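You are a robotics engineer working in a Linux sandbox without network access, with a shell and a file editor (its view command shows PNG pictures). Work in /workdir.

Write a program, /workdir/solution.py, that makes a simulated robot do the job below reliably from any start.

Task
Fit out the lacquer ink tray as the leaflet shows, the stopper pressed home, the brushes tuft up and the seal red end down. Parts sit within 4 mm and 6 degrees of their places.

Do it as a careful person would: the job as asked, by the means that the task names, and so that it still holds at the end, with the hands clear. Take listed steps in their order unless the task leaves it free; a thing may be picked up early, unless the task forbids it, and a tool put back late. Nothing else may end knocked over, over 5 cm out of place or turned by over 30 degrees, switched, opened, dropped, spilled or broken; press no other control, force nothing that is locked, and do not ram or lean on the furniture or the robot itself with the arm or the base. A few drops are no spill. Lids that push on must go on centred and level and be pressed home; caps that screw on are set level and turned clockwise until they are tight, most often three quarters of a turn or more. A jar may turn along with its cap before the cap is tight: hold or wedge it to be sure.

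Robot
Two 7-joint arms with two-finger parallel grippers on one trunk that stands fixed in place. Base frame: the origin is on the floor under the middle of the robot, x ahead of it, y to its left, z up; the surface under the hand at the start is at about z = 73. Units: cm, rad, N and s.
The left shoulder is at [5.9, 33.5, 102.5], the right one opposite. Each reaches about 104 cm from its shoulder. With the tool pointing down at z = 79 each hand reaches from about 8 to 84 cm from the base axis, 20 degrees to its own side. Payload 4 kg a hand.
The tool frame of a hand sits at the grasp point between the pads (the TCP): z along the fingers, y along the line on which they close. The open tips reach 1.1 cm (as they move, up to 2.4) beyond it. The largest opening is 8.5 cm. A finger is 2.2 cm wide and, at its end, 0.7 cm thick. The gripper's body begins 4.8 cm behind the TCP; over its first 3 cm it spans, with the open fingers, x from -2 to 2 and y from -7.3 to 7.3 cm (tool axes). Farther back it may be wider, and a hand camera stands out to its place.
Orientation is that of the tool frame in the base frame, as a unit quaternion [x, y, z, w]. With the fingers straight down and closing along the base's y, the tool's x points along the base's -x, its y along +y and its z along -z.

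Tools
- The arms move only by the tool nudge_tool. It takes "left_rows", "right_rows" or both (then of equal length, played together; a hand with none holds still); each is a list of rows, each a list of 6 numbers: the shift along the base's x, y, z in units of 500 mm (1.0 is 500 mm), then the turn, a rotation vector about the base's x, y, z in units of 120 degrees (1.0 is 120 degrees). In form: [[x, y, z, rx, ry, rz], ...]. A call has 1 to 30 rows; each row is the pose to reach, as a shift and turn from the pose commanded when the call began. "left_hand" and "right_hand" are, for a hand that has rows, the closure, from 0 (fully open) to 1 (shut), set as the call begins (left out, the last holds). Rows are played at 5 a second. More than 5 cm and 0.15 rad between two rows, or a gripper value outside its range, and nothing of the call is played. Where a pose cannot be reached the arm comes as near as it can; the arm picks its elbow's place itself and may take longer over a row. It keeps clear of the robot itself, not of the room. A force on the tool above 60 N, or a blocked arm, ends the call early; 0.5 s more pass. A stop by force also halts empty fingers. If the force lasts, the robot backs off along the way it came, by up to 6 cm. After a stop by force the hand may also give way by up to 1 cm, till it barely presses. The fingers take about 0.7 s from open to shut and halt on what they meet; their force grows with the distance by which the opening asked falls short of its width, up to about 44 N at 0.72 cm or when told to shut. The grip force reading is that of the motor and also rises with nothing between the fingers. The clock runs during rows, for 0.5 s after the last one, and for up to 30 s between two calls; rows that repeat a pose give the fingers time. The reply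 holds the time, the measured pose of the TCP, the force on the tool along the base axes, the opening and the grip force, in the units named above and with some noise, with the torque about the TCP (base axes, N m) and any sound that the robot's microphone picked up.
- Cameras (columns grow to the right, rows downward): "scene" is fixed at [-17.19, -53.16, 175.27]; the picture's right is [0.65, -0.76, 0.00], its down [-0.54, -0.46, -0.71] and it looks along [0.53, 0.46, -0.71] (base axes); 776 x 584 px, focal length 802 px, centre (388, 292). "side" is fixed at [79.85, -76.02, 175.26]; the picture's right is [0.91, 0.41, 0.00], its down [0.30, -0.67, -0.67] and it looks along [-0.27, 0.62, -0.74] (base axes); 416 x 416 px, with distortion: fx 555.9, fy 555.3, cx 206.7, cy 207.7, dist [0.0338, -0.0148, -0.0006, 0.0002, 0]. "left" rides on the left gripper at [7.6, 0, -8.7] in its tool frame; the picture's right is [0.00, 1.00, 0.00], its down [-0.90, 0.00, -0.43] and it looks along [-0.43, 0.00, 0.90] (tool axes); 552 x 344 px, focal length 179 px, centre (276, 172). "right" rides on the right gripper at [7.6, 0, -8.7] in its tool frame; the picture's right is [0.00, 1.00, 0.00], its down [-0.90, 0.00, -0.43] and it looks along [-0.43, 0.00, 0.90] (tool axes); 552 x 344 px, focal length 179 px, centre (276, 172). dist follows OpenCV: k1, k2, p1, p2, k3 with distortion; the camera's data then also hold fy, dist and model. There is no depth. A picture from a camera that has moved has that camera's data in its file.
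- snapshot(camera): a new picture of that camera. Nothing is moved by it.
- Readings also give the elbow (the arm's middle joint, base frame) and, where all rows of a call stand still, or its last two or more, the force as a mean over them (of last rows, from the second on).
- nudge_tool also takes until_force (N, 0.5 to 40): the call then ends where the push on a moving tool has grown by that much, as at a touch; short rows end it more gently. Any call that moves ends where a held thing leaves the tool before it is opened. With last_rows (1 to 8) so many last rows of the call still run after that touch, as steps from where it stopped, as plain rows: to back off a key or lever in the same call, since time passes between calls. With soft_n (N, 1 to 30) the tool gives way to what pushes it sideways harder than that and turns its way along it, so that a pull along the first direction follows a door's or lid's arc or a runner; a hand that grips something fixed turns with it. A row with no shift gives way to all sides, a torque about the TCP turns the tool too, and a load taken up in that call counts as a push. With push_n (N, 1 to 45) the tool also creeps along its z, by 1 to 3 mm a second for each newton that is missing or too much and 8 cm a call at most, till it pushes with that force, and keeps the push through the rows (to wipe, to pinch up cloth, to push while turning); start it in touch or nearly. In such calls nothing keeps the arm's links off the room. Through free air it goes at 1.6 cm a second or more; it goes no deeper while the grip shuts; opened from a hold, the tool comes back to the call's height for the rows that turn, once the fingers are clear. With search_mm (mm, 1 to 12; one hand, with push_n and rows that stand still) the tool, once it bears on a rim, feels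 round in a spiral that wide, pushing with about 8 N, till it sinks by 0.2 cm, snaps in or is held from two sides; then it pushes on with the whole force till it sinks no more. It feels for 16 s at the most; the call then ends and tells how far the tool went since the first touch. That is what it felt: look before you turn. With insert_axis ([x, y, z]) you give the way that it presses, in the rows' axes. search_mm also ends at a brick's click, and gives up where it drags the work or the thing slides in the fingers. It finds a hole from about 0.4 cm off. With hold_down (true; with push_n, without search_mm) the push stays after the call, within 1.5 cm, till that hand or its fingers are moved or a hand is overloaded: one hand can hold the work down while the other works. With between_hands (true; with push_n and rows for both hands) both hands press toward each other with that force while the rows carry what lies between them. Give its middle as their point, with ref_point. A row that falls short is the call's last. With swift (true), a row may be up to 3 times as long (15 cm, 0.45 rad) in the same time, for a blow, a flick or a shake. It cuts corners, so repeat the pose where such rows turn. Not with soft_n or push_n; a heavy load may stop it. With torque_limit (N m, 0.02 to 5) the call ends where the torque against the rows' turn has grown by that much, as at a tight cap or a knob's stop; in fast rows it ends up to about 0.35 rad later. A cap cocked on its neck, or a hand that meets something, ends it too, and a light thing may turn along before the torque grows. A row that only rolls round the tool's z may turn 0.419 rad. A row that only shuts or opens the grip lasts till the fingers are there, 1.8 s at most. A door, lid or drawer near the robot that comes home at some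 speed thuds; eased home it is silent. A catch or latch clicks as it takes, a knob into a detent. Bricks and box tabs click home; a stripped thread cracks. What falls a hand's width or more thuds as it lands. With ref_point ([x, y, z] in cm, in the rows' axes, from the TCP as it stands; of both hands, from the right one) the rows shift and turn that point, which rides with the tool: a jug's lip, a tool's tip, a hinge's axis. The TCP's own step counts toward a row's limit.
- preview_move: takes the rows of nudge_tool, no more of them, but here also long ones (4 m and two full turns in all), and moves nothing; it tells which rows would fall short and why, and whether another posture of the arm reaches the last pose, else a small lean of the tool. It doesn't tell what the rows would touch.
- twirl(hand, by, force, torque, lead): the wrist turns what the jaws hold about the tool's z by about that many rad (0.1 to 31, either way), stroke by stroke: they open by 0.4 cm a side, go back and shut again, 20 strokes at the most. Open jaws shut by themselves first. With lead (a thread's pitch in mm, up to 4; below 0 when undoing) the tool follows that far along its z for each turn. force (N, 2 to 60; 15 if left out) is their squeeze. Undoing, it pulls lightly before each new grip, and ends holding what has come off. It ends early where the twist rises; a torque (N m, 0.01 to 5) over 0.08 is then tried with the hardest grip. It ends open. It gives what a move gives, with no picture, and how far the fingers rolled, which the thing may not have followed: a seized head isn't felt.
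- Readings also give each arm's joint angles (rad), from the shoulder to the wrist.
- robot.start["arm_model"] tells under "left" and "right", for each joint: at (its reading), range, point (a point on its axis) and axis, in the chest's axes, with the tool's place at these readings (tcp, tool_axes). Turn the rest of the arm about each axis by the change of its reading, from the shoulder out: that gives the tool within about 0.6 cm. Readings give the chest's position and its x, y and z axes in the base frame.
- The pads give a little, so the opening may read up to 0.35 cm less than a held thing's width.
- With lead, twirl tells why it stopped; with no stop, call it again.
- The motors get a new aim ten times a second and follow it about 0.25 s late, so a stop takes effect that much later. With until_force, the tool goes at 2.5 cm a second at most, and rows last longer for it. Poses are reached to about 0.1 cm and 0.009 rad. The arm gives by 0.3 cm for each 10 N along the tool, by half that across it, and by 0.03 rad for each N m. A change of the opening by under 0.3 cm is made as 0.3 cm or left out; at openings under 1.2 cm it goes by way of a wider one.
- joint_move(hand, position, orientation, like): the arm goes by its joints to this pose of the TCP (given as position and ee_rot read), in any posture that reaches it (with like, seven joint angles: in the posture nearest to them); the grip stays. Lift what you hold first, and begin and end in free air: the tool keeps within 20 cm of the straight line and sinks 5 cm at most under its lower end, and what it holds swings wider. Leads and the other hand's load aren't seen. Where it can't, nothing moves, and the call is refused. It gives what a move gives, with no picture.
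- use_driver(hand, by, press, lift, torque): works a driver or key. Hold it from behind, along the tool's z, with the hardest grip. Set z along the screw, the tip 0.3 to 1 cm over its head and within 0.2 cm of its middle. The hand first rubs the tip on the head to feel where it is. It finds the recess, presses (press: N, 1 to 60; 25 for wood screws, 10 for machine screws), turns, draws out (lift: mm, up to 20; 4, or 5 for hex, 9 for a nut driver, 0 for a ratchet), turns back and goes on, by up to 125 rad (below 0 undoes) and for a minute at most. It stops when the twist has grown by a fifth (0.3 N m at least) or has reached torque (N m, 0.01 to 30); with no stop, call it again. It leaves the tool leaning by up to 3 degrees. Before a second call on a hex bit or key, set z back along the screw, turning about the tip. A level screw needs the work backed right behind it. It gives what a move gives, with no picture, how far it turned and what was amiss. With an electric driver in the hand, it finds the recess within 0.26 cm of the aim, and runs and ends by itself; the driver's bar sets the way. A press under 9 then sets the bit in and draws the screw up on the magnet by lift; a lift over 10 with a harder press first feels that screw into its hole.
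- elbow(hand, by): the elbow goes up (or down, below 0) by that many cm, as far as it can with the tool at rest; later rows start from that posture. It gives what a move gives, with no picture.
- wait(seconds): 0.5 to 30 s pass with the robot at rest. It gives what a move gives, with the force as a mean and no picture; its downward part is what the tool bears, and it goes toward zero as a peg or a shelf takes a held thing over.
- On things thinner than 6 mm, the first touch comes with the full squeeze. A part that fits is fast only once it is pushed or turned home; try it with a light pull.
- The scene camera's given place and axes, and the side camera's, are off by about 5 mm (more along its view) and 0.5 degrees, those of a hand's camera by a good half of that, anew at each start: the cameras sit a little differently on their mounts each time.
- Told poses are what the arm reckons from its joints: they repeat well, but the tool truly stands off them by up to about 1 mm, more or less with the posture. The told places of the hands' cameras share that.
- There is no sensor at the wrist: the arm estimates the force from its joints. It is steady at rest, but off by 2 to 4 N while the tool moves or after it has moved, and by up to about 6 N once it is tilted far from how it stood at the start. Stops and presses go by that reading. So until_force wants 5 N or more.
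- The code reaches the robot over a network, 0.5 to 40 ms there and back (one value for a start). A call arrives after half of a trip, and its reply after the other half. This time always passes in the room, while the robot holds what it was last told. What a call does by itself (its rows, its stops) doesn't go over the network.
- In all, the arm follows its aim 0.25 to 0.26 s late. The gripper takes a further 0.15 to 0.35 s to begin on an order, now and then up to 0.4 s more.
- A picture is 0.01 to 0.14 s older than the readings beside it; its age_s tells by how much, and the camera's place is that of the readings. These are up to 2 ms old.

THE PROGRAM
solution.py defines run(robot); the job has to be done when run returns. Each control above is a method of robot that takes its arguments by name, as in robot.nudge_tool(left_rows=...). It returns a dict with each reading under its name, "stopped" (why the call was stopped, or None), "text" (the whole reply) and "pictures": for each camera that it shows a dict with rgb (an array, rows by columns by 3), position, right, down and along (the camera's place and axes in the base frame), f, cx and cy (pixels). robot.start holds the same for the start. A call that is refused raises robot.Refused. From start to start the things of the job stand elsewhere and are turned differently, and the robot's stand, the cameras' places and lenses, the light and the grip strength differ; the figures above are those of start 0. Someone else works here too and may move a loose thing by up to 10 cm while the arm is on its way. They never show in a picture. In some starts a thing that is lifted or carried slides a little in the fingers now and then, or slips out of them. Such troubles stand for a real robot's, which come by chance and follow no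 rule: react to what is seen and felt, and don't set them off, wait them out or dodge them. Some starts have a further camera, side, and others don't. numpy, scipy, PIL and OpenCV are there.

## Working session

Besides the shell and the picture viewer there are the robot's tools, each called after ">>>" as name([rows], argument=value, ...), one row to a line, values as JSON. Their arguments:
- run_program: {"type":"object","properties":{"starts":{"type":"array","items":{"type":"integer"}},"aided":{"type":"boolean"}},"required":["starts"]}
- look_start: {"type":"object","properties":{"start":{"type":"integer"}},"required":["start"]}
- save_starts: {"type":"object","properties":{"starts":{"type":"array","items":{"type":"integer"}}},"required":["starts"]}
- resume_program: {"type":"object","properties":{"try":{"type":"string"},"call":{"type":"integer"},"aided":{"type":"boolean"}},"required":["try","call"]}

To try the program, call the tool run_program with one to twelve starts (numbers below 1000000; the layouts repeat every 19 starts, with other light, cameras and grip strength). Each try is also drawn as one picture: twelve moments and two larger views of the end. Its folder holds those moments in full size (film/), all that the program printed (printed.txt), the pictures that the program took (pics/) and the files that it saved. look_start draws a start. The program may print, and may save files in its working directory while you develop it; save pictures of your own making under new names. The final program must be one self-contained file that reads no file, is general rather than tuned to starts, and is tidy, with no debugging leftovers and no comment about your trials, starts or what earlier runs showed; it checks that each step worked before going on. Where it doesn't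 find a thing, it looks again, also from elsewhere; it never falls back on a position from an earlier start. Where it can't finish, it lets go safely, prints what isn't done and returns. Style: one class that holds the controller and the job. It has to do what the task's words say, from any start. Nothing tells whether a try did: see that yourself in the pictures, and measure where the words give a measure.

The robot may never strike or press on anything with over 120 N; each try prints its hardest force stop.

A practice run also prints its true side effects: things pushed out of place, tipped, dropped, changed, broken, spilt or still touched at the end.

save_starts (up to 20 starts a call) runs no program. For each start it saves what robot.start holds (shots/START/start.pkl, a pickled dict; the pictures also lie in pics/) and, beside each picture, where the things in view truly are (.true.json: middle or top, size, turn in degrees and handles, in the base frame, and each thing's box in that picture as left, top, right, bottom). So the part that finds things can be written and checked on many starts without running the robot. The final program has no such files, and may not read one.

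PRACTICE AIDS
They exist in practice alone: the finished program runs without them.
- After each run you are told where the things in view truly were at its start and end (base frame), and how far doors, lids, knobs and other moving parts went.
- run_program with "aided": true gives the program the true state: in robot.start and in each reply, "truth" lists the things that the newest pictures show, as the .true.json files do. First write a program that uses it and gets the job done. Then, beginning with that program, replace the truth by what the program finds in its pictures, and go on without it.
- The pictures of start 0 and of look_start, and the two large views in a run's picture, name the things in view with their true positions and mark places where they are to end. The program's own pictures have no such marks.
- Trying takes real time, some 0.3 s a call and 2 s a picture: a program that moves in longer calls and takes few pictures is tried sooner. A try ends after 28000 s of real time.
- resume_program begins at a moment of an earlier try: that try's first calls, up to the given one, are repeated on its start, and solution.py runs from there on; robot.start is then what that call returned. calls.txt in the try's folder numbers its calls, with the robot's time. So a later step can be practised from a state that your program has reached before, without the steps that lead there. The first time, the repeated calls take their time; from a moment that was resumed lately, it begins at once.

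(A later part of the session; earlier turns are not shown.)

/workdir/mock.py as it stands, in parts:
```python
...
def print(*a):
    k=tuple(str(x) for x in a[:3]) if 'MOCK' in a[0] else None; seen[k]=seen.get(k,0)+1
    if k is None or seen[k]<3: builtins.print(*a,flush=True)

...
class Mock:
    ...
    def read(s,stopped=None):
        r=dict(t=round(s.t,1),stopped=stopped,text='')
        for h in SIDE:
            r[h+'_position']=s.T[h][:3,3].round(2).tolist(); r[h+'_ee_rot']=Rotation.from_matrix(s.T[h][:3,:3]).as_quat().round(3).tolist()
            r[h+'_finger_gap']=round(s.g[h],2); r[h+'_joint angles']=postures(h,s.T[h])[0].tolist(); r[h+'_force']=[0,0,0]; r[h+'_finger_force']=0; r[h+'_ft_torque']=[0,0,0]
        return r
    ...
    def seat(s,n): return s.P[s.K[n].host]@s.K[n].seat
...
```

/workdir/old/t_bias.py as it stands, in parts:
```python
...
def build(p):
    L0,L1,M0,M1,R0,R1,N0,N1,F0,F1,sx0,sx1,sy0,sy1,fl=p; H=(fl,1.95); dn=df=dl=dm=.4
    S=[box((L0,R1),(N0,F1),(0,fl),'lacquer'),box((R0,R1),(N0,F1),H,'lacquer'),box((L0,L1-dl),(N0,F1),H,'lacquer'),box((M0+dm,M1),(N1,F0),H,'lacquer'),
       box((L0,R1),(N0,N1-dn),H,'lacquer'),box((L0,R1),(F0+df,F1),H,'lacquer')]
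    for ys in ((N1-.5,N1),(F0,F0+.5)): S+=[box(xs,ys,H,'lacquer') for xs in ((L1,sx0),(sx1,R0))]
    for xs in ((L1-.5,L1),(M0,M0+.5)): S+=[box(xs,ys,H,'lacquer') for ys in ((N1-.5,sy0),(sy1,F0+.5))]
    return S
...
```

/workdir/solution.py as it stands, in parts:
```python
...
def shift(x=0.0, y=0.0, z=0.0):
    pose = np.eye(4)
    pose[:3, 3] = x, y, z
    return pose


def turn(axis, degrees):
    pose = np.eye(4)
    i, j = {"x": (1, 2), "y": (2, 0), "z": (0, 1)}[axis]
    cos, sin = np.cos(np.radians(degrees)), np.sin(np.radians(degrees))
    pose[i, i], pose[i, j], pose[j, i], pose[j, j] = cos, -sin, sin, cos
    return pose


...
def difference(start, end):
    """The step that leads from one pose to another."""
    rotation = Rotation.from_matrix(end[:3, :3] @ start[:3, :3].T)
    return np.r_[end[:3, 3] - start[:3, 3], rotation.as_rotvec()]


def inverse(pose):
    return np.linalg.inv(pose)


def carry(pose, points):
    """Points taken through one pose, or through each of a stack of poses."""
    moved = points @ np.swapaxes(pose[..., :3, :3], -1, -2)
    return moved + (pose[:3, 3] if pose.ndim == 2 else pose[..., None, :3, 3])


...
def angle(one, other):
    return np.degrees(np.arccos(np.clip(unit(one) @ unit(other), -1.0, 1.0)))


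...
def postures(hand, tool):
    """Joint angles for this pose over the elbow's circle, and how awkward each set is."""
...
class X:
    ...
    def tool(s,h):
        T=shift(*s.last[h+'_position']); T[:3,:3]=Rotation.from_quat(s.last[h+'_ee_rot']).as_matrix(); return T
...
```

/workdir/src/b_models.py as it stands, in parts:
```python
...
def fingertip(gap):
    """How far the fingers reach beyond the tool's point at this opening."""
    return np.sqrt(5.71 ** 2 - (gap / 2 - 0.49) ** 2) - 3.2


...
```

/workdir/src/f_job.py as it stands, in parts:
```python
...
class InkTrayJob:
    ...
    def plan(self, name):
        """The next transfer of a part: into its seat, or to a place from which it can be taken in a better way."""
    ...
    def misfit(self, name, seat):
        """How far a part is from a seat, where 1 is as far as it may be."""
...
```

```bash
cd /workdir && cat > hooks.py <<'E'


# ======================================================================= development only
import pickle, sys, time, traceback
np.set_printoptions(precision=2, suppress=True, linewidth=250)
_NAME = {'purple inkstone': 'inkstone', 'ink stick rest': 'rest', 'vermilion ink stick': 'ink stick', 'copper water dropper': 'dropper',
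         'seal paste pot': 'pot', 'blue porcelain lid': 'lid', 'walnut brush stand': 'stand', 'bamboo writing brush': 'bamboo brush',
         'black writing brush': 'black brush', 'red writing brush': 'red brush', 'green stone seal': 'seal', 'brass stopper': 'stopper',
         'lacquer ink tray': 'tray'}
_Q = []
_quality = quality
def quality(totals):
    _Q.append(_quality(totals)); return _Q[-1]
class TimeUp(Exception): pass
class DevJob(InkTrayJob):
    def __init__(s, robot):
        s.logf = open('log.txt', 'w'); s.states = []; s.truth = {}; s.events = []; s.name = ''
        super().__init__(robot)
    def p(s, *a): print('%5.0f' % s.reading['t'], *a, file=s.logf, flush=True)
    def ev(s, *a): s.p('!!', *a); s.events.append('%.0f ' % s.reading['t'] + ' '.join(map(str, a)))
    def q(s): r = np.array(_Q); _Q.clear(); return r
    def err(s, n):
        t = s.truth.get(n)
        if t is None or n not in s.poses: return ''
        part, pose = s.parts[n], s.poses[n]; per = 360 / len(part.symmetries)
        dy = (np.degrees(np.arctan2(pose[1, 0], pose[0, 0])) - t['yaw'] + per / 2) % per - per / 2 if per > 20 else 0
        return 'err %s yaw %.1f tilt %.1f/%d' % (carry(pose, part.middle) - t['centre'], dy, np.degrees(np.arccos(np.clip(pose[2, 2], -1, 1))), t['tilt'])
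    def command(s, control, **k):
        if s.reading['t'] > LIMIT: raise TimeUp
        try: super().command(control, **k)
        finally:
            r, h = s.reading, s.hand; sound = [x for x in r if 'sound' in x or 'heard' in x]
            if r['stopped'] or sound or 'until_force' in k or 'push_n' in k or control != 'nudge_tool':
                s.p('    ', control[:5], h[0], {a: b for a, b in k.items() if a in ('until_force', 'push_n')}, np.array(r[h + '_position']), 'F', r[h + '_force'], 'T', r[h + '_ft_torque'], 'gap', r[h + '_finger_gap'], r[h + '_finger_force'],
                    (r['stopped'] or '').split('): ')[-1][:45], [r[x] for x in sound])
            extra = [l for l in r['text'].split('\n') if l and l.split(':')[0] not in r and not l.startswith('stopped')]
            if extra: s.p('     text', ' | '.join(extra)[:200])
    def look(s):
        v = super().look()
        for t in s.reading.get('truth') or []: s.truth[_NAME.get(t['name'], t['name'])] = t
        s.states.append(dict(tag=sys._getframe(1).f_code.co_name, name=s.name, hand=s.hand, tool=v.tool, gap=v.gap, number=v.number, t=s.reading['t'],
                             poses=dict(s.poses), since=dict(s.since), done=list(s.done), cameras=dict(s.cameras), board=s.board, colours=dict(s.board_colours),
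                             held=s.held, hold=s.hold, grasp=s.grasp, width=s.width, truth=dict(s.truth), joints=s.reading[s.hand + '_joint angles'],
                             lens={k: x for k, x in s.reading['pictures'][s.hand].items() if k != 'rgb'}))
        s.p('  look', v.number, s.states[-1]['tag'], s.hand[0]); _Q.clear()
        return v
    def travel(s, goal, gap=None):
        super().travel(goal, gap); d = difference(s.tool(), goal); a, c = postures(s.hand, goal)
        s.p('    travel', s.hand[0], goal[:3, 3], goal[:3, 2], 'miss', d[:3], np.round(d[3:] * 1000), 'q', np.array(s.reading[s.hand + '_joint angles']), a[4:], 'c %.1f' % c)
    def swing_to(s, goal, gap): s.ev('swing', s.name); s.p('    from', s.tool()[:3, 3], s.tool()[:3, 2], s.reading[s.hand + '_joint angles'], 'to', goal[:3, 3], goal[:3, 2]); super().swing_to(goal, gap)
    def trim(s, goal):
        t = s.reading['t']; super().trim(goal); d = difference(s.tool(), goal); s.p('    trim %.1fs' % (s.reading['t'] - t), d[:3], np.round(d[3:] * 1000))
    def correct_camera(s, views):
        c = s.cameras[s.hand]; super().correct_camera(views); s.p('cal', s.hand, difference(np.eye(4), inverse(c) @ s.cameras[s.hand]) * [1, 1, 1, 57, 57, 57], s.err('tray'))
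    def find(s, n, views, area):
        pose, fit = super().find(n, views, area); old = s.poses.get(n); s.poses[n] = pose; s.p('find', n, len(views), 'q %.2f' % fit, s.err(n)); _Q.clear()
        if old is None: del s.poses[n]
        else: s.poses[n] = old
        return pose, fit
    def track(s, n):
        r = super().track(n); s.p('  track', n, r, s.q(), s.err(n)); return r
    def search(s, n): s.ev('search', n); super().search(n)
    def resolve(s, n):
        r = super().resolve(n); s.p('  resolve', n, r, s.err(n)); t = s.truth.get(n); part = s.parts[n]
        if t and t['tilt'] < 45 and CHEAT:
            c = [s.poses[n] @ w for w in (np.eye(4), *part.twins)]
            k = int(np.argmin([min(np.linalg.norm(difference(p @ y, turn('z', t['yaw']))[3:]) for y in part.symmetries) for p in c]))
            if k: s.ev('twin wrong', n, bool(r)); s.poses[n] = c[k]
        return r
    def take(s, n, plan):
        s.p('take', n, plan.hand, 'cost %.1f' % plan.cost, 'lean %.0f' % angle(plan.tool[:3, 2], np.array([0, 0, -1.])), 'gap', plan.gap, 'skew' * int(plan.skew[1, 1] < 1), 'grasp', plan.grasp[:3, 3], plan.grasp[:3, 2], s.err(n))
        super().take(n, plan); s.p('  held', s.gap(), s.reading[s.hand + '_finger_force'], s.reading[s.hand + '_force'])
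    def sight_load(s, view):
        g = s.grasp; super().sight_load(view); pads = shift(z=fingertip(s.width) - .8); d = difference(pads, s.hold @ inverse(g) @ pads)
        s.p('  load', s.q(), d[:3], np.degrees(d[3:]), s.err(s.held))
        if s.grasp is not g: s.ev('slid', s.held, d[:3], np.round(np.degrees(d[4]), 1))
    def sight_seat(s, n, view):
        old = s.seat(n)
        try: seat = super().sight_seat(n, view)
        finally: q = s.q()
        d = difference(old, seat); s.p('  seat', q, d[:3], np.degrees(d[3:]), s.err(s.parts[n].host)); return seat
    def glide(s, goal, pace=1.5, **k):
        r = super().glide(goal, pace, **k)
        if s.held and 'until_force' in k and sys._getframe(1).f_code.co_name == 'insert':
            h = (s.poses[s.held] - s.seat(s.held))[:3, 3]; s.p('  sunk to', h); s.probes += 1
        return r
    def insert(s, n, allowance):
        s.probes = 0
        try: return super().insert(n, allowance)
        finally:
            if s.probes > 1: s.ev('probes', n, s.probes)
    def press(s, n, force):
        r = super().press(n, force); s.p('  pressed', n, '%.2f' % r); return r
    def seated(s, n, view):
        r = super().seated(n, view); s.p('  seated', n, r, s.q(), 'misfit %.2f' % s.misfit(n, s.seat(n)), s.err(n))
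        if not r: s.ev('unseated', n)
        return r
    def attempt(s, n):
        s.p('=== attempt', n); s.tries += 1
        if s.tries > TRIES: raise StopIteration
        try: return super().attempt(n)
        except RuntimeError as e: s.ev('FAIL', n, str(e)[:60]); raise
    def fit(s, n):
        s.name = n; s.tries = 0
        try: super().fit(n)
        except (RuntimeError, StopIteration): s.ev('GAVE UP', n)
def run(robot):
    job = DevJob(robot)
    try: job.run()
    except TimeUp: job.ev('TIME UP')
    except Exception: job.ev(traceback.format_exc()[-500:])
    finally:
        pickle.dump(job.states, open('states.pkl', 'wb')); open('events.txt', 'w').write('\n'.join(job.events) + '\n'); print(len(job.events), 'events, t', job.reading['t'])
E
cat > build.sh <<'E'
#!/bin/bash
# ./build.sh final | ./build.sh CHEAT LIMIT TRIES
cd /workdir; cat src/*.py > solution.py
if [ "$1" != final ]; then cat hooks.py >> solution.py; echo "CHEAT, LIMIT, TRIES = $1, $2, $3" >> solution.py; fi
python -c "import ast;ast.parse(open('solution.py').read())" && wc -l solution.py
E
chmod +x build.sh; ./build.sh True 700 3; mkdir -p /tmp/m && cd /tmp/m && cat > t.py <<'E'
import sys; sys.path.insert(0,'/workdir')
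from mock import Mock
import solution
solution.run(Mock(int(sys.argv[1])))
E
timeout 500 python t.py 18; cat events.txt; sed -n '75,112p' log.txt | cut -c1-220
```

```text
1738 solution.py
   MOCK collision left long divider [64.79  3.38 79.9 ] -0.52
   MOCK collision left long divider [63.5   3.52 79.9 ] -0.52
   MOCK collision right None [61.61  7.68 78.12] -1.21
   MOCK collision right None [61.61  7.68 78.12] -1.21
The ink tray is fitted out.
1 events, t 418.4
57 slid short divider [-0.04  0.    1.61] -6.3
   58   seat [0.87 0.87] [ 0.01  0.02 -0.  ] [-0.08 -0.06 -0.05] 
   59     trim 0.7s [ 0.01 -0.    0.  ] [-0.  0. -0.]
   60      nudge r {'until_force': 6.0} [58.55  3.33 79.25] F [0, 0, 0] T [0, 0, 0] gap 0.59 0 force []
   60   sunk to [ 0.01 -0.01  0.51]
   63   look 22 attempt r
   63   seat [0.85 0.85] [ 0.01 -0.01 -0.  ] [-0.12 -0.05 -0.04] 
   63   seated short divider True [0.82 0.82] misfit 0.16 
   63 === attempt long divider
   66     travel r [74.84  1.9  82.17] [ 0.62 -0.17 -0.77] miss [-0.   -0.   -0.01] [ 0. -0.  1.] q [ 0.59  1.09 -0.2   1.04  1.05  0.84  1.56] [1.05 0.84 1.56] c 0.1
   66   look 23 peek r
   66   track long divider True [0.52 0.57 0.56 0.52] 
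   66   resolve long divider True 
   70     travel r [ 38. -45. 102.] [ 0.  0. -1.] miss [0. 0. 0.] [0. 0. 0.] q [-1.29  0.29 -1.17  1.8   0.28  1.24  2.14] [0.28 1.24 2.14] c 0.0
   78     travel l [74.02  2.35 79.68] [ 0.   -0.26 -0.97] miss [ 0.01 -0.    0.  ] [ 0.  1. -2.] q [ 0.26  1.32 -0.36  0.4   0.1   1.35  1.21] [0.1  1.35 1.21] c 0.0
   78   look 24 approach l
   78   track long divider True [0.74 0.61 0.75 0.74] 
   78 take long divider left cost 1.1 lean 15 gap 2.2  grasp [-0.36  0.    2.79] [ 0.26  0.   -0.97] 
   78     trim 0.7s [-0.01 -0.   -0.  ] [ 1. -0.  1.]
   80      nudge l {'until_force': 8.0} [73.97  2.36 76.71] F [0, 0, 0] T [0, 0, 0] gap 2.2 0  []
   80     trim 0.0s [ 0. -0. -0.] [ 1. -1. -1.]
   82   held 0.58 0 [0, 0, 0]
   87     travel l [55.66  4.39 80.69] [ 0.26  0.   -0.97] miss [-0.   -0.   -0.01] [ 0. -1.  0.] q [ 0.31  0.82 -0.48  1.61  0.81  0.72 -1.23] [ 0.81  0.72 -1.23] c 0.0
   87   look 25 insert l
   87   load [0.79 0.82] [-0.01  0.02 -0.  ] [-0.02  0.35  0.1 ] 
   87   seat [0.81 0.81] [-0.01  0.    0.01] [ 0.06  0.09 -0.19] 
   88     trim 1.1s [0.01 0.   0.01] [-1.  1.  0.]
   88   look 26 insert l
   88   load [0.79 0.8 ] [-0.01  0.01 -0.  ] [-0.02  0.37  0.1 ] 
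   88   seat [0.8 0.8] [-0.03  0.   -0.  ] [ 0.06 -0.04  0.08] 
   88     trim 0.7s [-0. -0.  0.] [1. 1. 0.]
   90      nudge l {'until_force': 6.0} [55.64  4.4  77.31] F [0, 0, 0] T [0, 0, 0] gap 0.58 0 force []
   90   sunk to [ 0.   -0.01  0.02]
   92   look 27 attempt l
   92   seat [0.81 0.81] [ 0.01 -0.01 -0.02] [ 0.01 -0.05  0.02] 
   92   seated long divider True [0.76 0.76] misfit 0.06 
   92 === attempt inkstone
   95     travel l [41.12 15.3  80.3 ] [-0.24 -0.24 -0.94] miss [ 0.01 -0.   -0.  ] [-1.  0. -0.] q [-0.11  0.75 -0.52  1.86  0.05  0.77 -1.14] [ 0.05  0.77 -1.14] c 0.0
   95   look 28 peek l
```

```bash
cd /workdir && ls && wc -l src/*.py hooks.py && cat build.sh
```

```text
build.sh
colours.pkl
dev.py
exp_base.py
hooks.py
mock.py
mont.py
mounts.pkl
o1.txt
o2.txt
old
pics
runs
shots
solution.py
src
start0
t_b.py
t_c.py
t_cal.py
t_ev.py
t_find.py
t_plan.py
truth.py
util.py
v
  286 src/a_geometry.py
  185 src/b_models.py
  135 src/c_vision.py
  215 src/d_finder.py
  116 src/e_planner.py
  687 src/f_job.py
  113 hooks.py
 1737 total
#!/bin/bash
# ./build.sh final | ./build.sh CHEAT LIMIT TRIES
cd /workdir; cat src/*.py > solution.py
if [ "$1" != final ]; then cat hooks.py >> solution.py; echo "CHEAT, LIMIT, TRIES = $1, $2, $3" >> solution.py; fi
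python -c "import ast;ast.parse(open('solution.py').read())" && wc -l solution.py
```

```bash
cd /workdir && cat src/a_geometry.py src/b_models.py
```

```text
"""Fits out the lacquer ink tray as its leaflet shows.

Every part is modelled by convex solids and found by fitting that model to pictures of the hand
cameras. A planner picks a grasp that is clear both where the part lies and where it belongs,
each part is set in by touch, and every step is checked before the next one begins.
Lengths are in cm, angles in degrees unless said otherwise, and a pose is a 4 x 4 matrix.
"""
import functools
import itertools
from types import SimpleNamespace

import cv2
import numpy as np
from scipy.spatial.transform import Rotation


# ---------------------------------------------------------------------------------- geometry

def shift(x=0.0, y=0.0, z=0.0):
    pose = np.eye(4)
    pose[:3, 3] = x, y, z
    return pose


def turn(axis, degrees):
    pose = np.eye(4)
    i, j = {"x": (1, 2), "y": (2, 0), "z": (0, 1)}[axis]
    cos, sin = np.cos(np.radians(degrees)), np.sin(np.radians(degrees))
    pose[i, i], pose[i, j], pose[j, i], pose[j, j] = cos, -sin, sin, cos
    return pose


def rigid(steps):
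    """Poses from six numbers each: a shift and a rotation vector (rad)."""
    steps = np.asarray(steps, float)
    poses = np.zeros(steps.shape[:-1] + (4, 4))
    poses[..., :3, :3] = Rotation.from_rotvec(steps[..., 3:]).as_matrix()
    poses[..., :3, 3] = steps[..., :3]
    poses[..., 3, 3] = 1.0
    return poses


def stepped(pose, steps, about=None):
    """The pose shifted along the base axes and turned about a point, its origin by default."""
    about = pose[:3, 3] if about is None else about
    return shift(*about) @ rigid(steps) @ shift(*-about) @ pose


def difference(start, end):
    """The step that leads from one pose to another."""
    rotation = Rotation.from_matrix(end[:3, :3] @ start[:3, :3].T)
    return np.r_[end[:3, 3] - start[:3, 3], rotation.as_rotvec()]


def flat(pose, height):
    """The level pose at this height that has the same place and bearing."""
    return shift(*pose[:2, 3], height) @ turn("z", np.degrees(np.arctan2(pose[1, 0], pose[0, 0])))


def inverse(pose):
    return np.linalg.inv(pose)


def carry(pose, points):
    """Points taken through one pose, or through each of a stack of poses."""
    moved = points @ np.swapaxes(pose[..., :3, :3], -1, -2)
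    return moved + (pose[:, None, :3, 3] if pose.ndim > 2 and points.ndim > 1 else pose[..., :3, 3])


def unit(vectors):
    return vectors / np.maximum(np.linalg.norm(vectors, axis=-1, keepdims=True), 1e-9)


def angle(one, other):
    return np.degrees(np.arccos(np.clip(unit(one) @ unit(other), -1.0, 1.0)))


def prism(lower, upper, material):
    """The convex solid between two rings of corners, each running counter-clockwise."""
    corners = np.vstack([lower, upper]).astype(float)
    lower, upper = np.split(corners, 2)
    sides = np.cross(np.roll(lower + upper, -1, 0) - lower - upper, upper - lower)
    top = np.cross(lower[1] - lower[0], lower[2] - lower[1])
    normals = unit(np.vstack([sides, top, -top]))
    return SimpleNamespace(corners=corners, normals=normals, material=material,
                           offsets=(corners @ normals.T).max(0))


def box(xs, ys, zs, material):
    ring = [(xs[0], ys[0]), (xs[1], ys[0]), (xs[1], ys[1]), (xs[0], ys[1])]
    return prism([(*p, zs[0]) for p in ring], [(*p, zs[1]) for p in ring], material)


def block(width, length, zs, material, at=(0.0, 0.0)):
    return box(at[0] + np.array([-0.5, 0.5]) * width, at[1] + np.array([-0.5, 0.5]) * length,
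               zs, material)


def drum(radii, zs, material, at=(0.0, 0.0)):
    """An upright cylinder, or with two radii a cone."""
    radii = np.broadcast_to(radii, 2)
    count = 24 if radii.max() > 1.0 else 16
    phase = np.arange(count) * 2 * np.pi / count
    ring = np.c_[np.cos(phase), np.sin(phase), np.zeros(count)] / np.cos(np.pi / count) ** 0.5
    return prism(*(ring * r + (*at, z) for r, z in zip(radii, zs)), material)


def wedge(xs, ring, material):
    """A solid with this outline in y and z."""
    return prism(*([(x, *p) for p in ring] for x in xs), material)


def hoop(inner, outer, zs, material, count=20):
    """A round wall, made of straight pieces."""
    pieces = []
    for a, b in zip(range(count), range(1, count + 1)):
        ring = [r * np.exp(2j * np.pi * k / count) / np.cos(np.pi / count) ** 0.5
                for r, k in ((inner, a), (outer, a), (outer, b), (inner, b))]
        pieces.append(prism(*([(p.real, p.imag, z) for p in ring] for z in zs), material))
    return pieces


def placed(pose, solids):
    result = []
    for solid in solids:
        normals = solid.normals @ pose[:3, :3].T
        result.append(SimpleNamespace(corners=carry(pose, solid.corners), normals=normals,
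                                      offsets=solid.offsets + normals @ pose[:3, 3],
                                      material=solid.material))
    return result


def clearance(points, solids, limit=3.0):
    """How far each point is from the solids, up to a limit; below 0 it is inside one."""
    result = np.full(len(points), float(limit))
    low, high = points.min(0) - limit, points.max(0) + limit
    for solid in solids:
        if (solid.corners.max(0) > low).all() and (solid.corners.min(0) < high).all():
            result = np.minimum(result, (solid.normals @ points.T - solid.offsets[:, None]).max(0))
    return result


def strike(solid, origin, rays):
    """How far along each ray the solid is met (inf for a miss), and on which face."""
    slope = (solid.normals @ rays.T) + 1e-12
    reach = (solid.offsets - solid.normals @ origin)[:, None] / slope
    enter = np.where(slope < 0, reach, -np.inf)
    near, far = enter.max(0), np.where(slope > 0, reach, np.inf).min(0)
    return np.where((near < far) & (near > 0), near, np.inf), enter.argmax(0)


def edge_points(solids, spacing):
    """Points along all edges of the solids, with the direction and the length that each stands for."""
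    rows = []
    for solid in solids:
        lower, upper = np.split(solid.corners, 2)
        for a, b in zip(np.vstack([lower, upper, lower]),
                        np.vstack([np.roll(lower, -1, 0), np.roll(upper, -1, 0), upper])):
            length = np.linalg.norm(b - a)
            if length > 0.04:
                count = int(length / spacing + 0.987)
                for share in (np.arange(count) + 0.5) / count:
                    rows.append([*(a + share * (b - a)), *((b - a) / length), length / count])
    rows = np.array(rows)
    rows = rows[clearance(rows[:, :3], solids) > -0.004]
    return SimpleNamespace(points=rows[:, :3], along=rows[:, 3:6], length=rows[:, 6])


def face_points(solids, spacing):
    """Points spread evenly over the outside of the solids, with their normals and materials."""
    rows = []
    for solid in solids:
        lower, upper = np.split(solid.corners, 2)
        sides = np.stack([lower, np.roll(lower, -1, 0), np.roll(upper, -1, 0), upper], 1)
        for ring, normal in zip([*sides, upper, lower], solid.normals):
            rows += [[*ring[0], *(b - ring[0]), *(c - b), *normal, MATERIALS.index(solid.material)]
                     for b, c in zip(ring[1:], ring[2:])]
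    rows = np.array(rows)
    counts = np.linalg.norm(np.cross(rows[:, 3:6], rows[:, 6:9]), axis=1) / (2 * spacing ** 2)
    numbers = np.arange(int(counts.sum())) + 0.5
    pick = np.searchsorted(counts.cumsum(), numbers)
    rows, out = rows[pick], np.sqrt((counts.cumsum()[pick] - numbers) / counts[pick])[:, None]
    points = rows[:, :3] + out * (rows[:, 3:6] + (numbers * 0.618034 % 1)[:, None] * rows[:, 6:9])
    bare = clearance(points + 0.001 * rows[:, 9:12], solids) > 0
    return SimpleNamespace(points=points[bare], normals=rows[bare, 9:12], materials=rows[bare, 12].astype(int),
                           area=spacing ** 2)


def model_of(solids, spacing):
    corners = np.vstack([solid.corners for solid in solids])
    return SimpleNamespace(solids=solids, corners=corners, middle=(corners.min(0) + corners.max(0)) / 2,
                           size=np.ptp(corners, axis=0), edges=edge_points(solids, spacing),
                           faces=face_points(solids, spacing))


# A relief is a map of the greatest height of the solids over each cell of the working area.
CELL, RELIEF_ORIGIN, RELIEF_SHAPE = 0.1, np.array([10.0, -70.0]), np.array([1000, 1400])


def relief_of(solids, onto=None):
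    relief = np.zeros(RELIEF_SHAPE, np.float32) if onto is None else onto.copy()
    for solid in solids:
        low, high = cells(solid.corners.min(0)), cells(solid.corners.max(0)) + 1
        xs, ys = (RELIEF_ORIGIN[k] + CELL * (np.arange(low[k], high[k], dtype=np.float32) + 0.5) for k in (0, 1))
        top, bottom = np.inf, -np.inf
        for (nx, ny, nz), offset in zip(solid.normals, solid.offsets):
            level = ((offset - nx * xs)[:, None] - ny * ys) / (nz if abs(nz) > 1e-4 else 1e-4)
            top, bottom = (top, np.maximum(bottom, level)) if nz < -1e-4 else (np.minimum(top, level), bottom)
        window = relief[low[0]:high[0], low[1]:high[1]]
        window[:] = np.where(top > bottom, np.maximum(window, top), window)
    return relief


def cells(points):
    return np.clip(((points[..., :2] - RELIEF_ORIGIN) / CELL).astype(int), 0, RELIEF_SHAPE - 1)


def heights(relief, points):
    index = cells(points)
    return relief[index[..., 0], index[..., 1]]


def headroom(relief, points):
    """How far each set of points can sink before it meets the relief."""
    return (points[..., 2] - heights(relief, points)).min(-1)


def widened(relief, margin):
    """The relief with everything grown sideways by the margin, or below 0 shrunk."""
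    width = 2 * round(abs(margin) / CELL) + 1
    return (cv2.dilate if margin > 0 else cv2.erode)(relief, np.ones((width, width), np.uint8))


# ------------------------------------------------------------------------------------ the arms

SIDE = {"left": 1.0, "right": -1.0}
SHOULDER = np.array([6.0, 33.0, 102.48])
UPPER_ARM, FOREARM, WRIST = 42.08, 31.43, 30.95
LINK_OFFSETS = 1.18, -1.29
JOINT_LIMITS = np.array([[-3.05, -2.2, -3.05, 0.035, -3.05, -2.04, -3.05],
                         [3.05, 2.2, 3.05, 2.53, 3.05, 2.04, 3.05]])
SWIVELS = np.radians(np.arange(-10, 61, 10.0))
DOWN = np.diag([-1.0, 1.0, -1.0, 1.0])


def mirrored(hand, pose):
    """The right arm is the mirror image of the left one."""
    mirror = np.diag([1.0, SIDE[hand], 1.0, 1.0])
    return mirror @ pose @ mirror


def postures(hand, tools):
    """For each pose of the tool the most comfortable joint angles, and how awkward even these are."""
    tools = mirrored(hand, tools)[..., None, :3, :]
    up, tool_x, tool_z = np.array([0.0, 0.0, 1.0]), tools[..., 0], tools[..., 2]
    line = aim = tools[..., 3] - WRIST * tool_z - SHOULDER + np.zeros((len(SWIVELS), 1))
    for _ in range(3):
        span = np.linalg.norm(aim, axis=-1, keepdims=True)
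        way = aim / span
        outward = unit(np.cross(up, way))
        bulge = np.cos(SWIVELS)[:, None] * np.cross(way, outward) + np.sin(SWIVELS)[:, None] * outward
        cosine = np.clip((UPPER_ARM ** 2 + span ** 2 - FOREARM ** 2) / (2 * UPPER_ARM * span), -1, 0.9999)
        upper = cosine * way + np.sqrt(1 - cosine ** 2) * bulge
        fore = unit(aim - UPPER_ARM * upper)
        axis2, axis4 = unit(np.cross(up, upper)), unit(np.cross(bulge, way))
        aim = line - LINK_OFFSETS[0] * axis2 - LINK_OFFSETS[1] * axis4
    axis6 = unit(np.cross(fore, tool_z))

    def swing(a, b, axis):
        return np.arctan2((np.cross(a, b) * axis).sum(-1), (a * b).sum(-1))

    joints = np.stack([-np.arctan2(upper[..., 1], upper[..., 0]), np.arccos(upper[..., 2]),
                       swing(axis2, axis4, upper), swing(upper, fore, axis4),
                       swing(axis4, axis6, fore), swing(fore, tool_z, axis6),
                       swing(np.cross(axis6, tool_z), -tool_x, tool_z)], -1)
    room = np.minimum(joints - JOINT_LIMITS[0], JOINT_LIMITS[1] - joints)
    cost = (1.5 * (SWIVELS - 0.35) ** 2 + 6 * (np.maximum(0.45 - room, 0) ** 2).sum(-1)
            + 6 * np.maximum(0.3 - joints[..., 1], 0) ** 2 + 10 * np.maximum(0.6 - joints[..., 5], 0) ** 2
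            + 2 * np.maximum(abs(joints[..., 4]) - 0.9, 0) ** 2)
    cost[(room.min(-1) < 0.1) | (span[..., 0] > UPPER_ARM + FOREARM - 0.7) | (joints[..., 1] < 0.1)] = np.inf
    return np.take_along_axis(joints, cost.argmin(-1)[..., None, None], -2)[..., 0, :], cost.min(-1)


def upright(x, y, z, yaw=0.0, lean=0.0):
    """A pose of the tool that points down, leaning away from its camera's side by the lean."""
    return shift(x, y, z) @ turn("z", yaw) @ turn("y", -lean) @ DOWN


# ------------------------------------------------------------------------------------- models
# The tray's frame has its origin on the board under the tray's middle, x to the right and y away
# from the robot. A part's frame has its origin under the part's middle.

TABLE_HEIGHT, BOARD, FLOOR, WALL = 73.0, 0.9, 0.6, 2.0
SLOT_X, SLOT_Y = -2.4, 2.5
HOLE_DEPTH = 2.8

# How each material looks beside the board: its brightness, redness and yellowness (all logarithmic),
# and the spreads of its brightness, saturation and hue.
COLOURS = {
    "other": (0.0, 0.1, 0.1, 0.9, 0.35, 0.3),
    "board": (0.0, 0.14, 0.19, 0.22, 0.04, 0.016),
    "table": (0.5, 0.09, 0.21, 0.25, 0.06, 0.018),
    "paper": (0.5, 0.01, 0.0, 0.4, 0.08, 0.05),
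    "gripper": (-0.65, 0.01, -0.01, 0.6, 0.07, 0.08),
    "lacquer": (-1.0, 0.11, 0.01, 0.45, 0.16, 0.08),
    "red lacquer": (-0.46, 0.87, 0.09, 0.3, 0.2, 0.05),
    "beech": (0.0, 0.26, 0.39, 0.28, 0.06, 0.02),
    "paulownia": (0.25, 0.09, 0.22, 0.28, 0.05, 0.02),
    "stone": (-0.45, 0.14, -0.09, 0.45, 0.04, 0.055),
    "wood": (0.1, 0.25, 0.36, 0.5, 0.075, 0.022),
    "white": (0.36, 0.001, 0.0, 0.35, 0.05, 0.05),
    "paste": (-0.59, 1.0, 0.04, 0.25, 0.12, 0.05),
    "cobalt": (-0.25, -0.22, -0.45, 0.25, 0.13, 0.05),
    "copper": (-0.11, 0.49, 0.38, 0.42, 0.15, 0.045),
    "hole": (-1.6, 0.3, 0.15, 0.35, 0.17, 0.12),
    "brass": (-0.2, 0.23, 0.75, 0.45, 0.22, 0.04),
    "vermilion": (-0.3, 0.83, 0.17, 0.35, 0.18, 0.09),
    "walnut": (-0.65, 0.28, 0.23, 0.33, 0.09, 0.04),
    "ebony": (-0.9, 0.18, 0.2, 0.35, 0.1, 0.04),
    "horn": (-1.0, 0.16, 0.13, 0.4, 0.12, 0.06),
    "jade": (0.05, -0.21, 0.24, 0.28, 0.05, 0.055),
    "bamboo": (0.05, 0.2, 0.47, 0.25, 0.06, 0.022),
}
MATERIALS = list(COLOURS)
BOARD_COLOUR = -1.15, 0.26, 0.25
RACK_BASE = block(17.0, 3.0, (0.0, 0.4), "beech", (23.0, 14.0))
CLUTTER = box((-80.0, -40.0), (-16.0, 44.0), (0.0, 7.0), "other")


def tray_solids():
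    """The floor, the walls, and the linings that have the slots for the dividers."""
    height, slot = (FLOOR, WALL - 0.05), 0.35
    solids = [box((-9.3, 9.3), (-9.5, 9.5), (0.0, FLOOR), "lacquer"),
              box((-8.6, 8.6), (-8.8, 8.8), (0.1, FLOOR + 0.002), "red lacquer")]
    solids += [box(xs, (-9.5, 9.5), height, "lacquer") for xs in ((-9.3, -8.9), (8.5, 9.3))]
    solids += [box((-9.3, 9.3), ys, height, "lacquer") for ys in ((-9.5, -9.1), (9.1, 9.5))]
    solids.append(box((4.1, 4.5), (-8.7, 8.7), height, "lacquer"))
    for ys in ((-9.2, -8.7), (8.7, 9.2)):
        solids += [box(xs, ys, height, "lacquer") for xs in ((-8.5, SLOT_X - slot), (SLOT_X + slot, 8.5))]
    for xs in ((-9.0, -8.5), (3.7, 4.2)):
        solids += [box(xs, ys, height, "lacquer") for ys in ((-9.2, SLOT_Y - slot), (SLOT_Y + slot, 9.2))]
    return solids


def fixture_solids():
    """The board's rack, cleats and stopper block."""
    solids = [block(17.0, 3.0, (0.0, 3.2), "beech", (23.0, 14.0)),
              block(1.8, 1.8, (0.0, 1.2), "beech", (-27.6, 15.0))]
    solids += [block(4.0, 0.6, (0.0, 0.8), "beech", (-17.0, y)) for y in (8.5, 13.5)]
    solids += [block(2.4, 0.4, (0.0, 0.5), "beech", (x * reach, y + side))
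               for y, reach in ((14.0, 4.5), (18.0, 7.1)) for x in (-1, 1) for side in (-0.55, 0.55)]
    return solids


def ground_solids():
    """The board, the table, and the room that the leaflet takes."""
    return [box((-33.0, 33.0), (-12.0, 20.0), (-BOARD, 0.0), "board"),
            box((-80.0, 39.0), (-16.0, 44.0), (-4.0, -BOARD), "table"),
            wedge((-21.0, 21.0), [(22.1, -BOARD), (41.5, -BOARD), (38.0, 25.6), (37.2, 25.6)], "paper")]


def gripper_solids(gap):
    """The gripper and the wrist in the tool's frame; the two pads come first."""
    tip, half = fingertip(gap), gap / 2
    outline = [(-1.1, tip - 3.75), (1.1, tip - 3.75), (1.1, tip - 0.4), (0.7, tip), (-0.7, tip), (-1.1, tip - 0.4)]
    knuckle = (5.9 + 0.16 * gap, -5.8 - 0.3 * gap)
    finger = [prism(*([(x, y, z) for x, z in outline] for y in (half + 0.7, half)), "gripper"),
              box((-0.8, 0.8), (half + 0.7, half + 1.3), (tip - 4.2, tip - 0.6), "gripper"),
              wedge((-1.4, 1.4), [(half + 0.1, tip - 4.9), (half + 3.0, tip - 4.9), (half + 2.9, tip - 3.7),
                                  (half + 1.2, tip - 2.9), (half + 0.1, tip - 3.7)], "gripper"),
              wedge((-1.95, 1.95), [(0.6, -9.0), (knuckle[0], knuckle[1] - 1.0), (knuckle[0], knuckle[1] + 0.5),
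                                    (half + 2.9, tip - 4.2), (half + 0.1, tip - 3.9), (0.6, -5.5)], "gripper")]
    pairs = zip(finger, placed(turn("z", 180), finger))
    return [solid for pair in pairs for solid in pair] + [
        prism([(-3.1, -4.2, -9.5), (3.1, -4.2, -9.5), (3.1, 4.2, -9.5), (-3.1, 4.2, -9.5)],
              [(-2.0, -3.2, -4.8), (2.0, -3.2, -4.8), (2.0, 3.2, -4.8), (-2.0, 3.2, -4.8)], "gripper"),
        drum(3.9, (-24.0, -9.5), "gripper"), drum(5.2, (-37.0, -24.0), "gripper"),
        box((3.7, 9.5), (-1.3, 1.3), (-11.8, -7.7), "gripper"),
        box((3.0, 7.4), (-4.6, 4.6), (-16.0, -13.5), "gripper"),
        box((-5.6, -3.1), (-1.5, 1.5), (-11.3, -7.8), "gripper")]


def fingertip(gap):
    """How far the fingers reach beyond the tool's point at this opening."""
    return np.sqrt(5.71 ** 2 - (gap / 2 - 0.49) ** 2) - 3.2


def pinch(width, xs, zs, frame=np.eye(4), span=(-30.0, 30.0)):
    """Two sides of a part that the pads can take, closing along the frame's y.

    They bear on the rectangle of xs and zs, and must themselves stay within the span of z.
    """
    return SimpleNamespace(width=width, xs=xs, zs=zs, frame=frame, span=span)


def kit():
    """The tray and its parts, in the order in which they are looked for.

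    A part has its seat in the frame of its host, goes in by its depth, and is the same after
    1 / turns of a full turn. It can lie in any of its attitudes, the usual one first, and is easily
    taken for its twins. The fingers should take it near its balance point, the more so the heavier it is.
    """
    def part(solids, host, seat, depth, turns, pinches, attitudes=(), twins=(), face=2, heft=0.15, balance=None,
             spacing=0.3):
        model = model_of(solids, spacing)
        centre = model.middle if balance is None else np.array([0.0, 0.0, balance])
        return SimpleNamespace(
            **vars(model), host=host, seat=seat, depth=depth, pinches=pinches, heft=heft, face=np.eye(3)[face],
            symmetries=np.array([turn("z", 360 * k / turns) for k in range(turns)]), attitudes=[np.eye(4), *attitudes],
            twins=[shift(*centre) @ twin @ shift(*-centre) for twin in twins], balance=centre)

    def divider(length, notch_at, bridge, seat, turns):
        solids = [box((-length / 2, notch_at - 0.36), (-0.29, 0.29), (0.0, 1.4), "paulownia"),
                  box((notch_at + 0.36, length / 2), (-0.29, 0.29), (0.0, 1.4), "paulownia"),
                  block(0.74, 0.58, bridge, "paulownia", (notch_at, 0.0))]
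        return part(solids, "tray", seat, 1.4, turns, [pinch(0.6, (-length / 2, length / 2), (0.0, 1.4))],
                    [turn("x", 90)], flips[1:2] if turns == 2 else flips, face=1, heft=0.3)

    def dish(floor, inner, zs, material, seat_x, turns, **more):
        walls = [box(xs, (-5.28, 5.28), zs, material) for xs in ((-2.77, -inner[0]), (inner[0], 2.77))]
        walls += [box((-inner[0], inner[0]), ys, zs, material) for ys in ((-5.28, -inner[1]), (inner[1], 5.28))]
        return part([floor, *walls], "tray", shift(seat_x, -3.25, FLOOR), 1.4, turns,
                    [pinch(5.58, (-5.28, 5.28), (0.0, zs[1]), across)], spacing=0.4, **more)

    def brush(radius, ferrule, belly, length, material, seat_y):
        solids = [drum(radius, (0.0, ferrule), material), drum(radius, (ferrule, ferrule + 1.5), "horn"),
                  drum(radius, (ferrule + 1.5, belly), "white"), drum((radius, 0.08), (belly, length), "white")]
        return part(solids, "stand", shift(0, seat_y, 3.6 - HOLE_DEPTH), HOLE_DEPTH, 24,
                    [pinch(2 * radius, (0.0, 0.0), (0.0, ferrule), span=(0.0, ferrule))], [turn("y", 90)],
                    face=0, balance=6.0, spacing=0.45)

    across, flips = turn("z", 90), [turn(axis, 180) for axis in "zxy"]
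    basin = wedge((-2.2, 2.2), [(-4.7, 0.0), (4.7, 0.0), (4.7, 1.3), (1.7, 2.2), (-4.7, 2.2)], "stone")
    spout = placed(shift(1.6, 0.0, 2.15) @ turn("y", 40), [drum((0.24, 0.15), (0.0, 1.45), "copper")])
    holes = [block(1.7, 1.7, (3.59, 3.603), "hole", (0.0, -6.3))]
    holes += [drum(radius, (3.59, 3.603), "hole", (0.0, y)) for radius, y in ((0.63, 6.3), (0.53, 2.1), (0.43, -2.1))]
    return {
        "tray": part(tray_solids(), None, None, 0.0, 1, [], spacing=0.7),
        "stand": part([block(3.76, 17.0, (0.0, 3.6), "walnut"), *holes], "tray", shift(6.5, 0, FLOOR), 1.4, 1,
                      [pinch(3.8, (-8.5, 8.5), (0.0, 3.6), across)], twins=flips[:1], heft=0.5, spacing=0.4),
        "inkstone": dish(basin, (2.2, 4.7), (0.0, 2.48), "stone", 0.8, 1, twins=flips[:1], heft=1.2),
        "rest": dish(block(5.54, 10.56, (0.0, 1.9), "wood"), (1.25, 4.37), (1.9, 2.38), "wood", -5.6, 2, heft=0.5),
        "pot": part([drum(2.6, (0.1, 1.4), "white"), drum(2.3, (0.0, 0.1), "white"), drum(2.1, (1.3, 1.403), "paste"),
                     *hoop(2.1, 2.6, (1.4, 2.47), "white")], "tray", shift(-5.6, 5.75, FLOOR), 1.4, 24,
                    [pinch(5.2, (0.0, 0.0), (0.1, 2.47))], heft=0.5),
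        "lid": part([drum((1.9, 2.05), (0.0, 0.5), "white"), drum(2.6, (0.5, 0.8), "cobalt"),
                     drum((2.6, 0.73), (0.8, 1.28), "cobalt"), drum(0.73, (1.28, 2.5), "white")],
                    "pot", shift(z=1.97), 0.5, 24, [pinch(1.48, (0.0, 0.0), (1.3, 2.5), span=(1.35, 30.0))], heft=0.5),
        "dropper": part([drum(2.5, (0.0, 2.15), "copper"), drum((2.45, 0.8), (2.15, 2.5), "copper"),
                         drum(0.8, (2.5, 3.5), "copper"), drum(0.4, (3.49, 3.503), "hole"), *spout],
                        "tray", shift(0.8, 5.75, FLOOR), 1.4, 1,
                        [pinch(1.6, (0.0, 0.0), (2.5, 3.5), turn("z", yaw), (2.6, 30.0)) for yaw in (0, -30, 30)],
                        twins=[turn("z", yaw) for yaw in range(24, 360, 24)], heft=0.5, balance=2.0, spacing=0.25),
        "seal": part([block(1.58, 1.58, (0.003, 6.2), "jade"), block(1.5, 1.5, (0.0, 0.03), "paste")],
                     "stand", shift(0, -6.3, 3.6 - HOLE_DEPTH), HOLE_DEPTH, 4, [pinch(1.6, (-0.8, 0.8), (0.0, 6.2))],
                     [turn("y", 90)], flips[1:2], spacing=0.25),
        "ink stick": part([block(2.18, 8.38, (0.0, 1.49), "vermilion")], "rest", shift(z=1.9), 0.5, 1,
                          [pinch(2.2, (-4.19, 4.19), (0.0, 1.49), across),
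                           pinch(1.5, (-4.19, 4.19), (-1.09, 1.09), shift(z=0.745) @ across @ turn("x", 90))],
                          [turn("y", 90), turn("x", 90)], flips, heft=0.3),
        "bamboo brush": brush(0.6, 13.5, 16.7, 19.1, "bamboo", 6.3),
        "black brush": brush(0.5, 12.4, 14.9, 17.4, "ebony", 2.1),
        "red brush": brush(0.4, 11.45, 13.85, 15.7, "vermilion", -2.1),
        "long divider": divider(17.98, SLOT_Y, (0.7, 1.4), shift(SLOT_X, 0, FLOOR) @ turn("z", 90), 1),
        "short divider": divider(12.78, 0.0, (0.0, 0.7), shift(SLOT_X, SLOT_Y, FLOOR), 2),
        "stopper": part([drum(0.35, (0.0, 0.9), "brass"), drum(0.75, (0.9, 1.1), "brass"), drum(0.65, (1.1, 2.35), "brass")],
                        "dropper", shift(z=2.6), 0.9, 24, 
                        [pinch(1.3, (0.0, 0.0), (1.3, 2.1), span=(1.0, 30.0)),
                         pinch(2.35, (0.0, 0.0), (0.0, 0.0), shift(z=1.175) @ turn("x", 90))],
                        [turn("y", -94)], flips[1:2], face=0, balance=1.7, spacing=0.14),
    }
```

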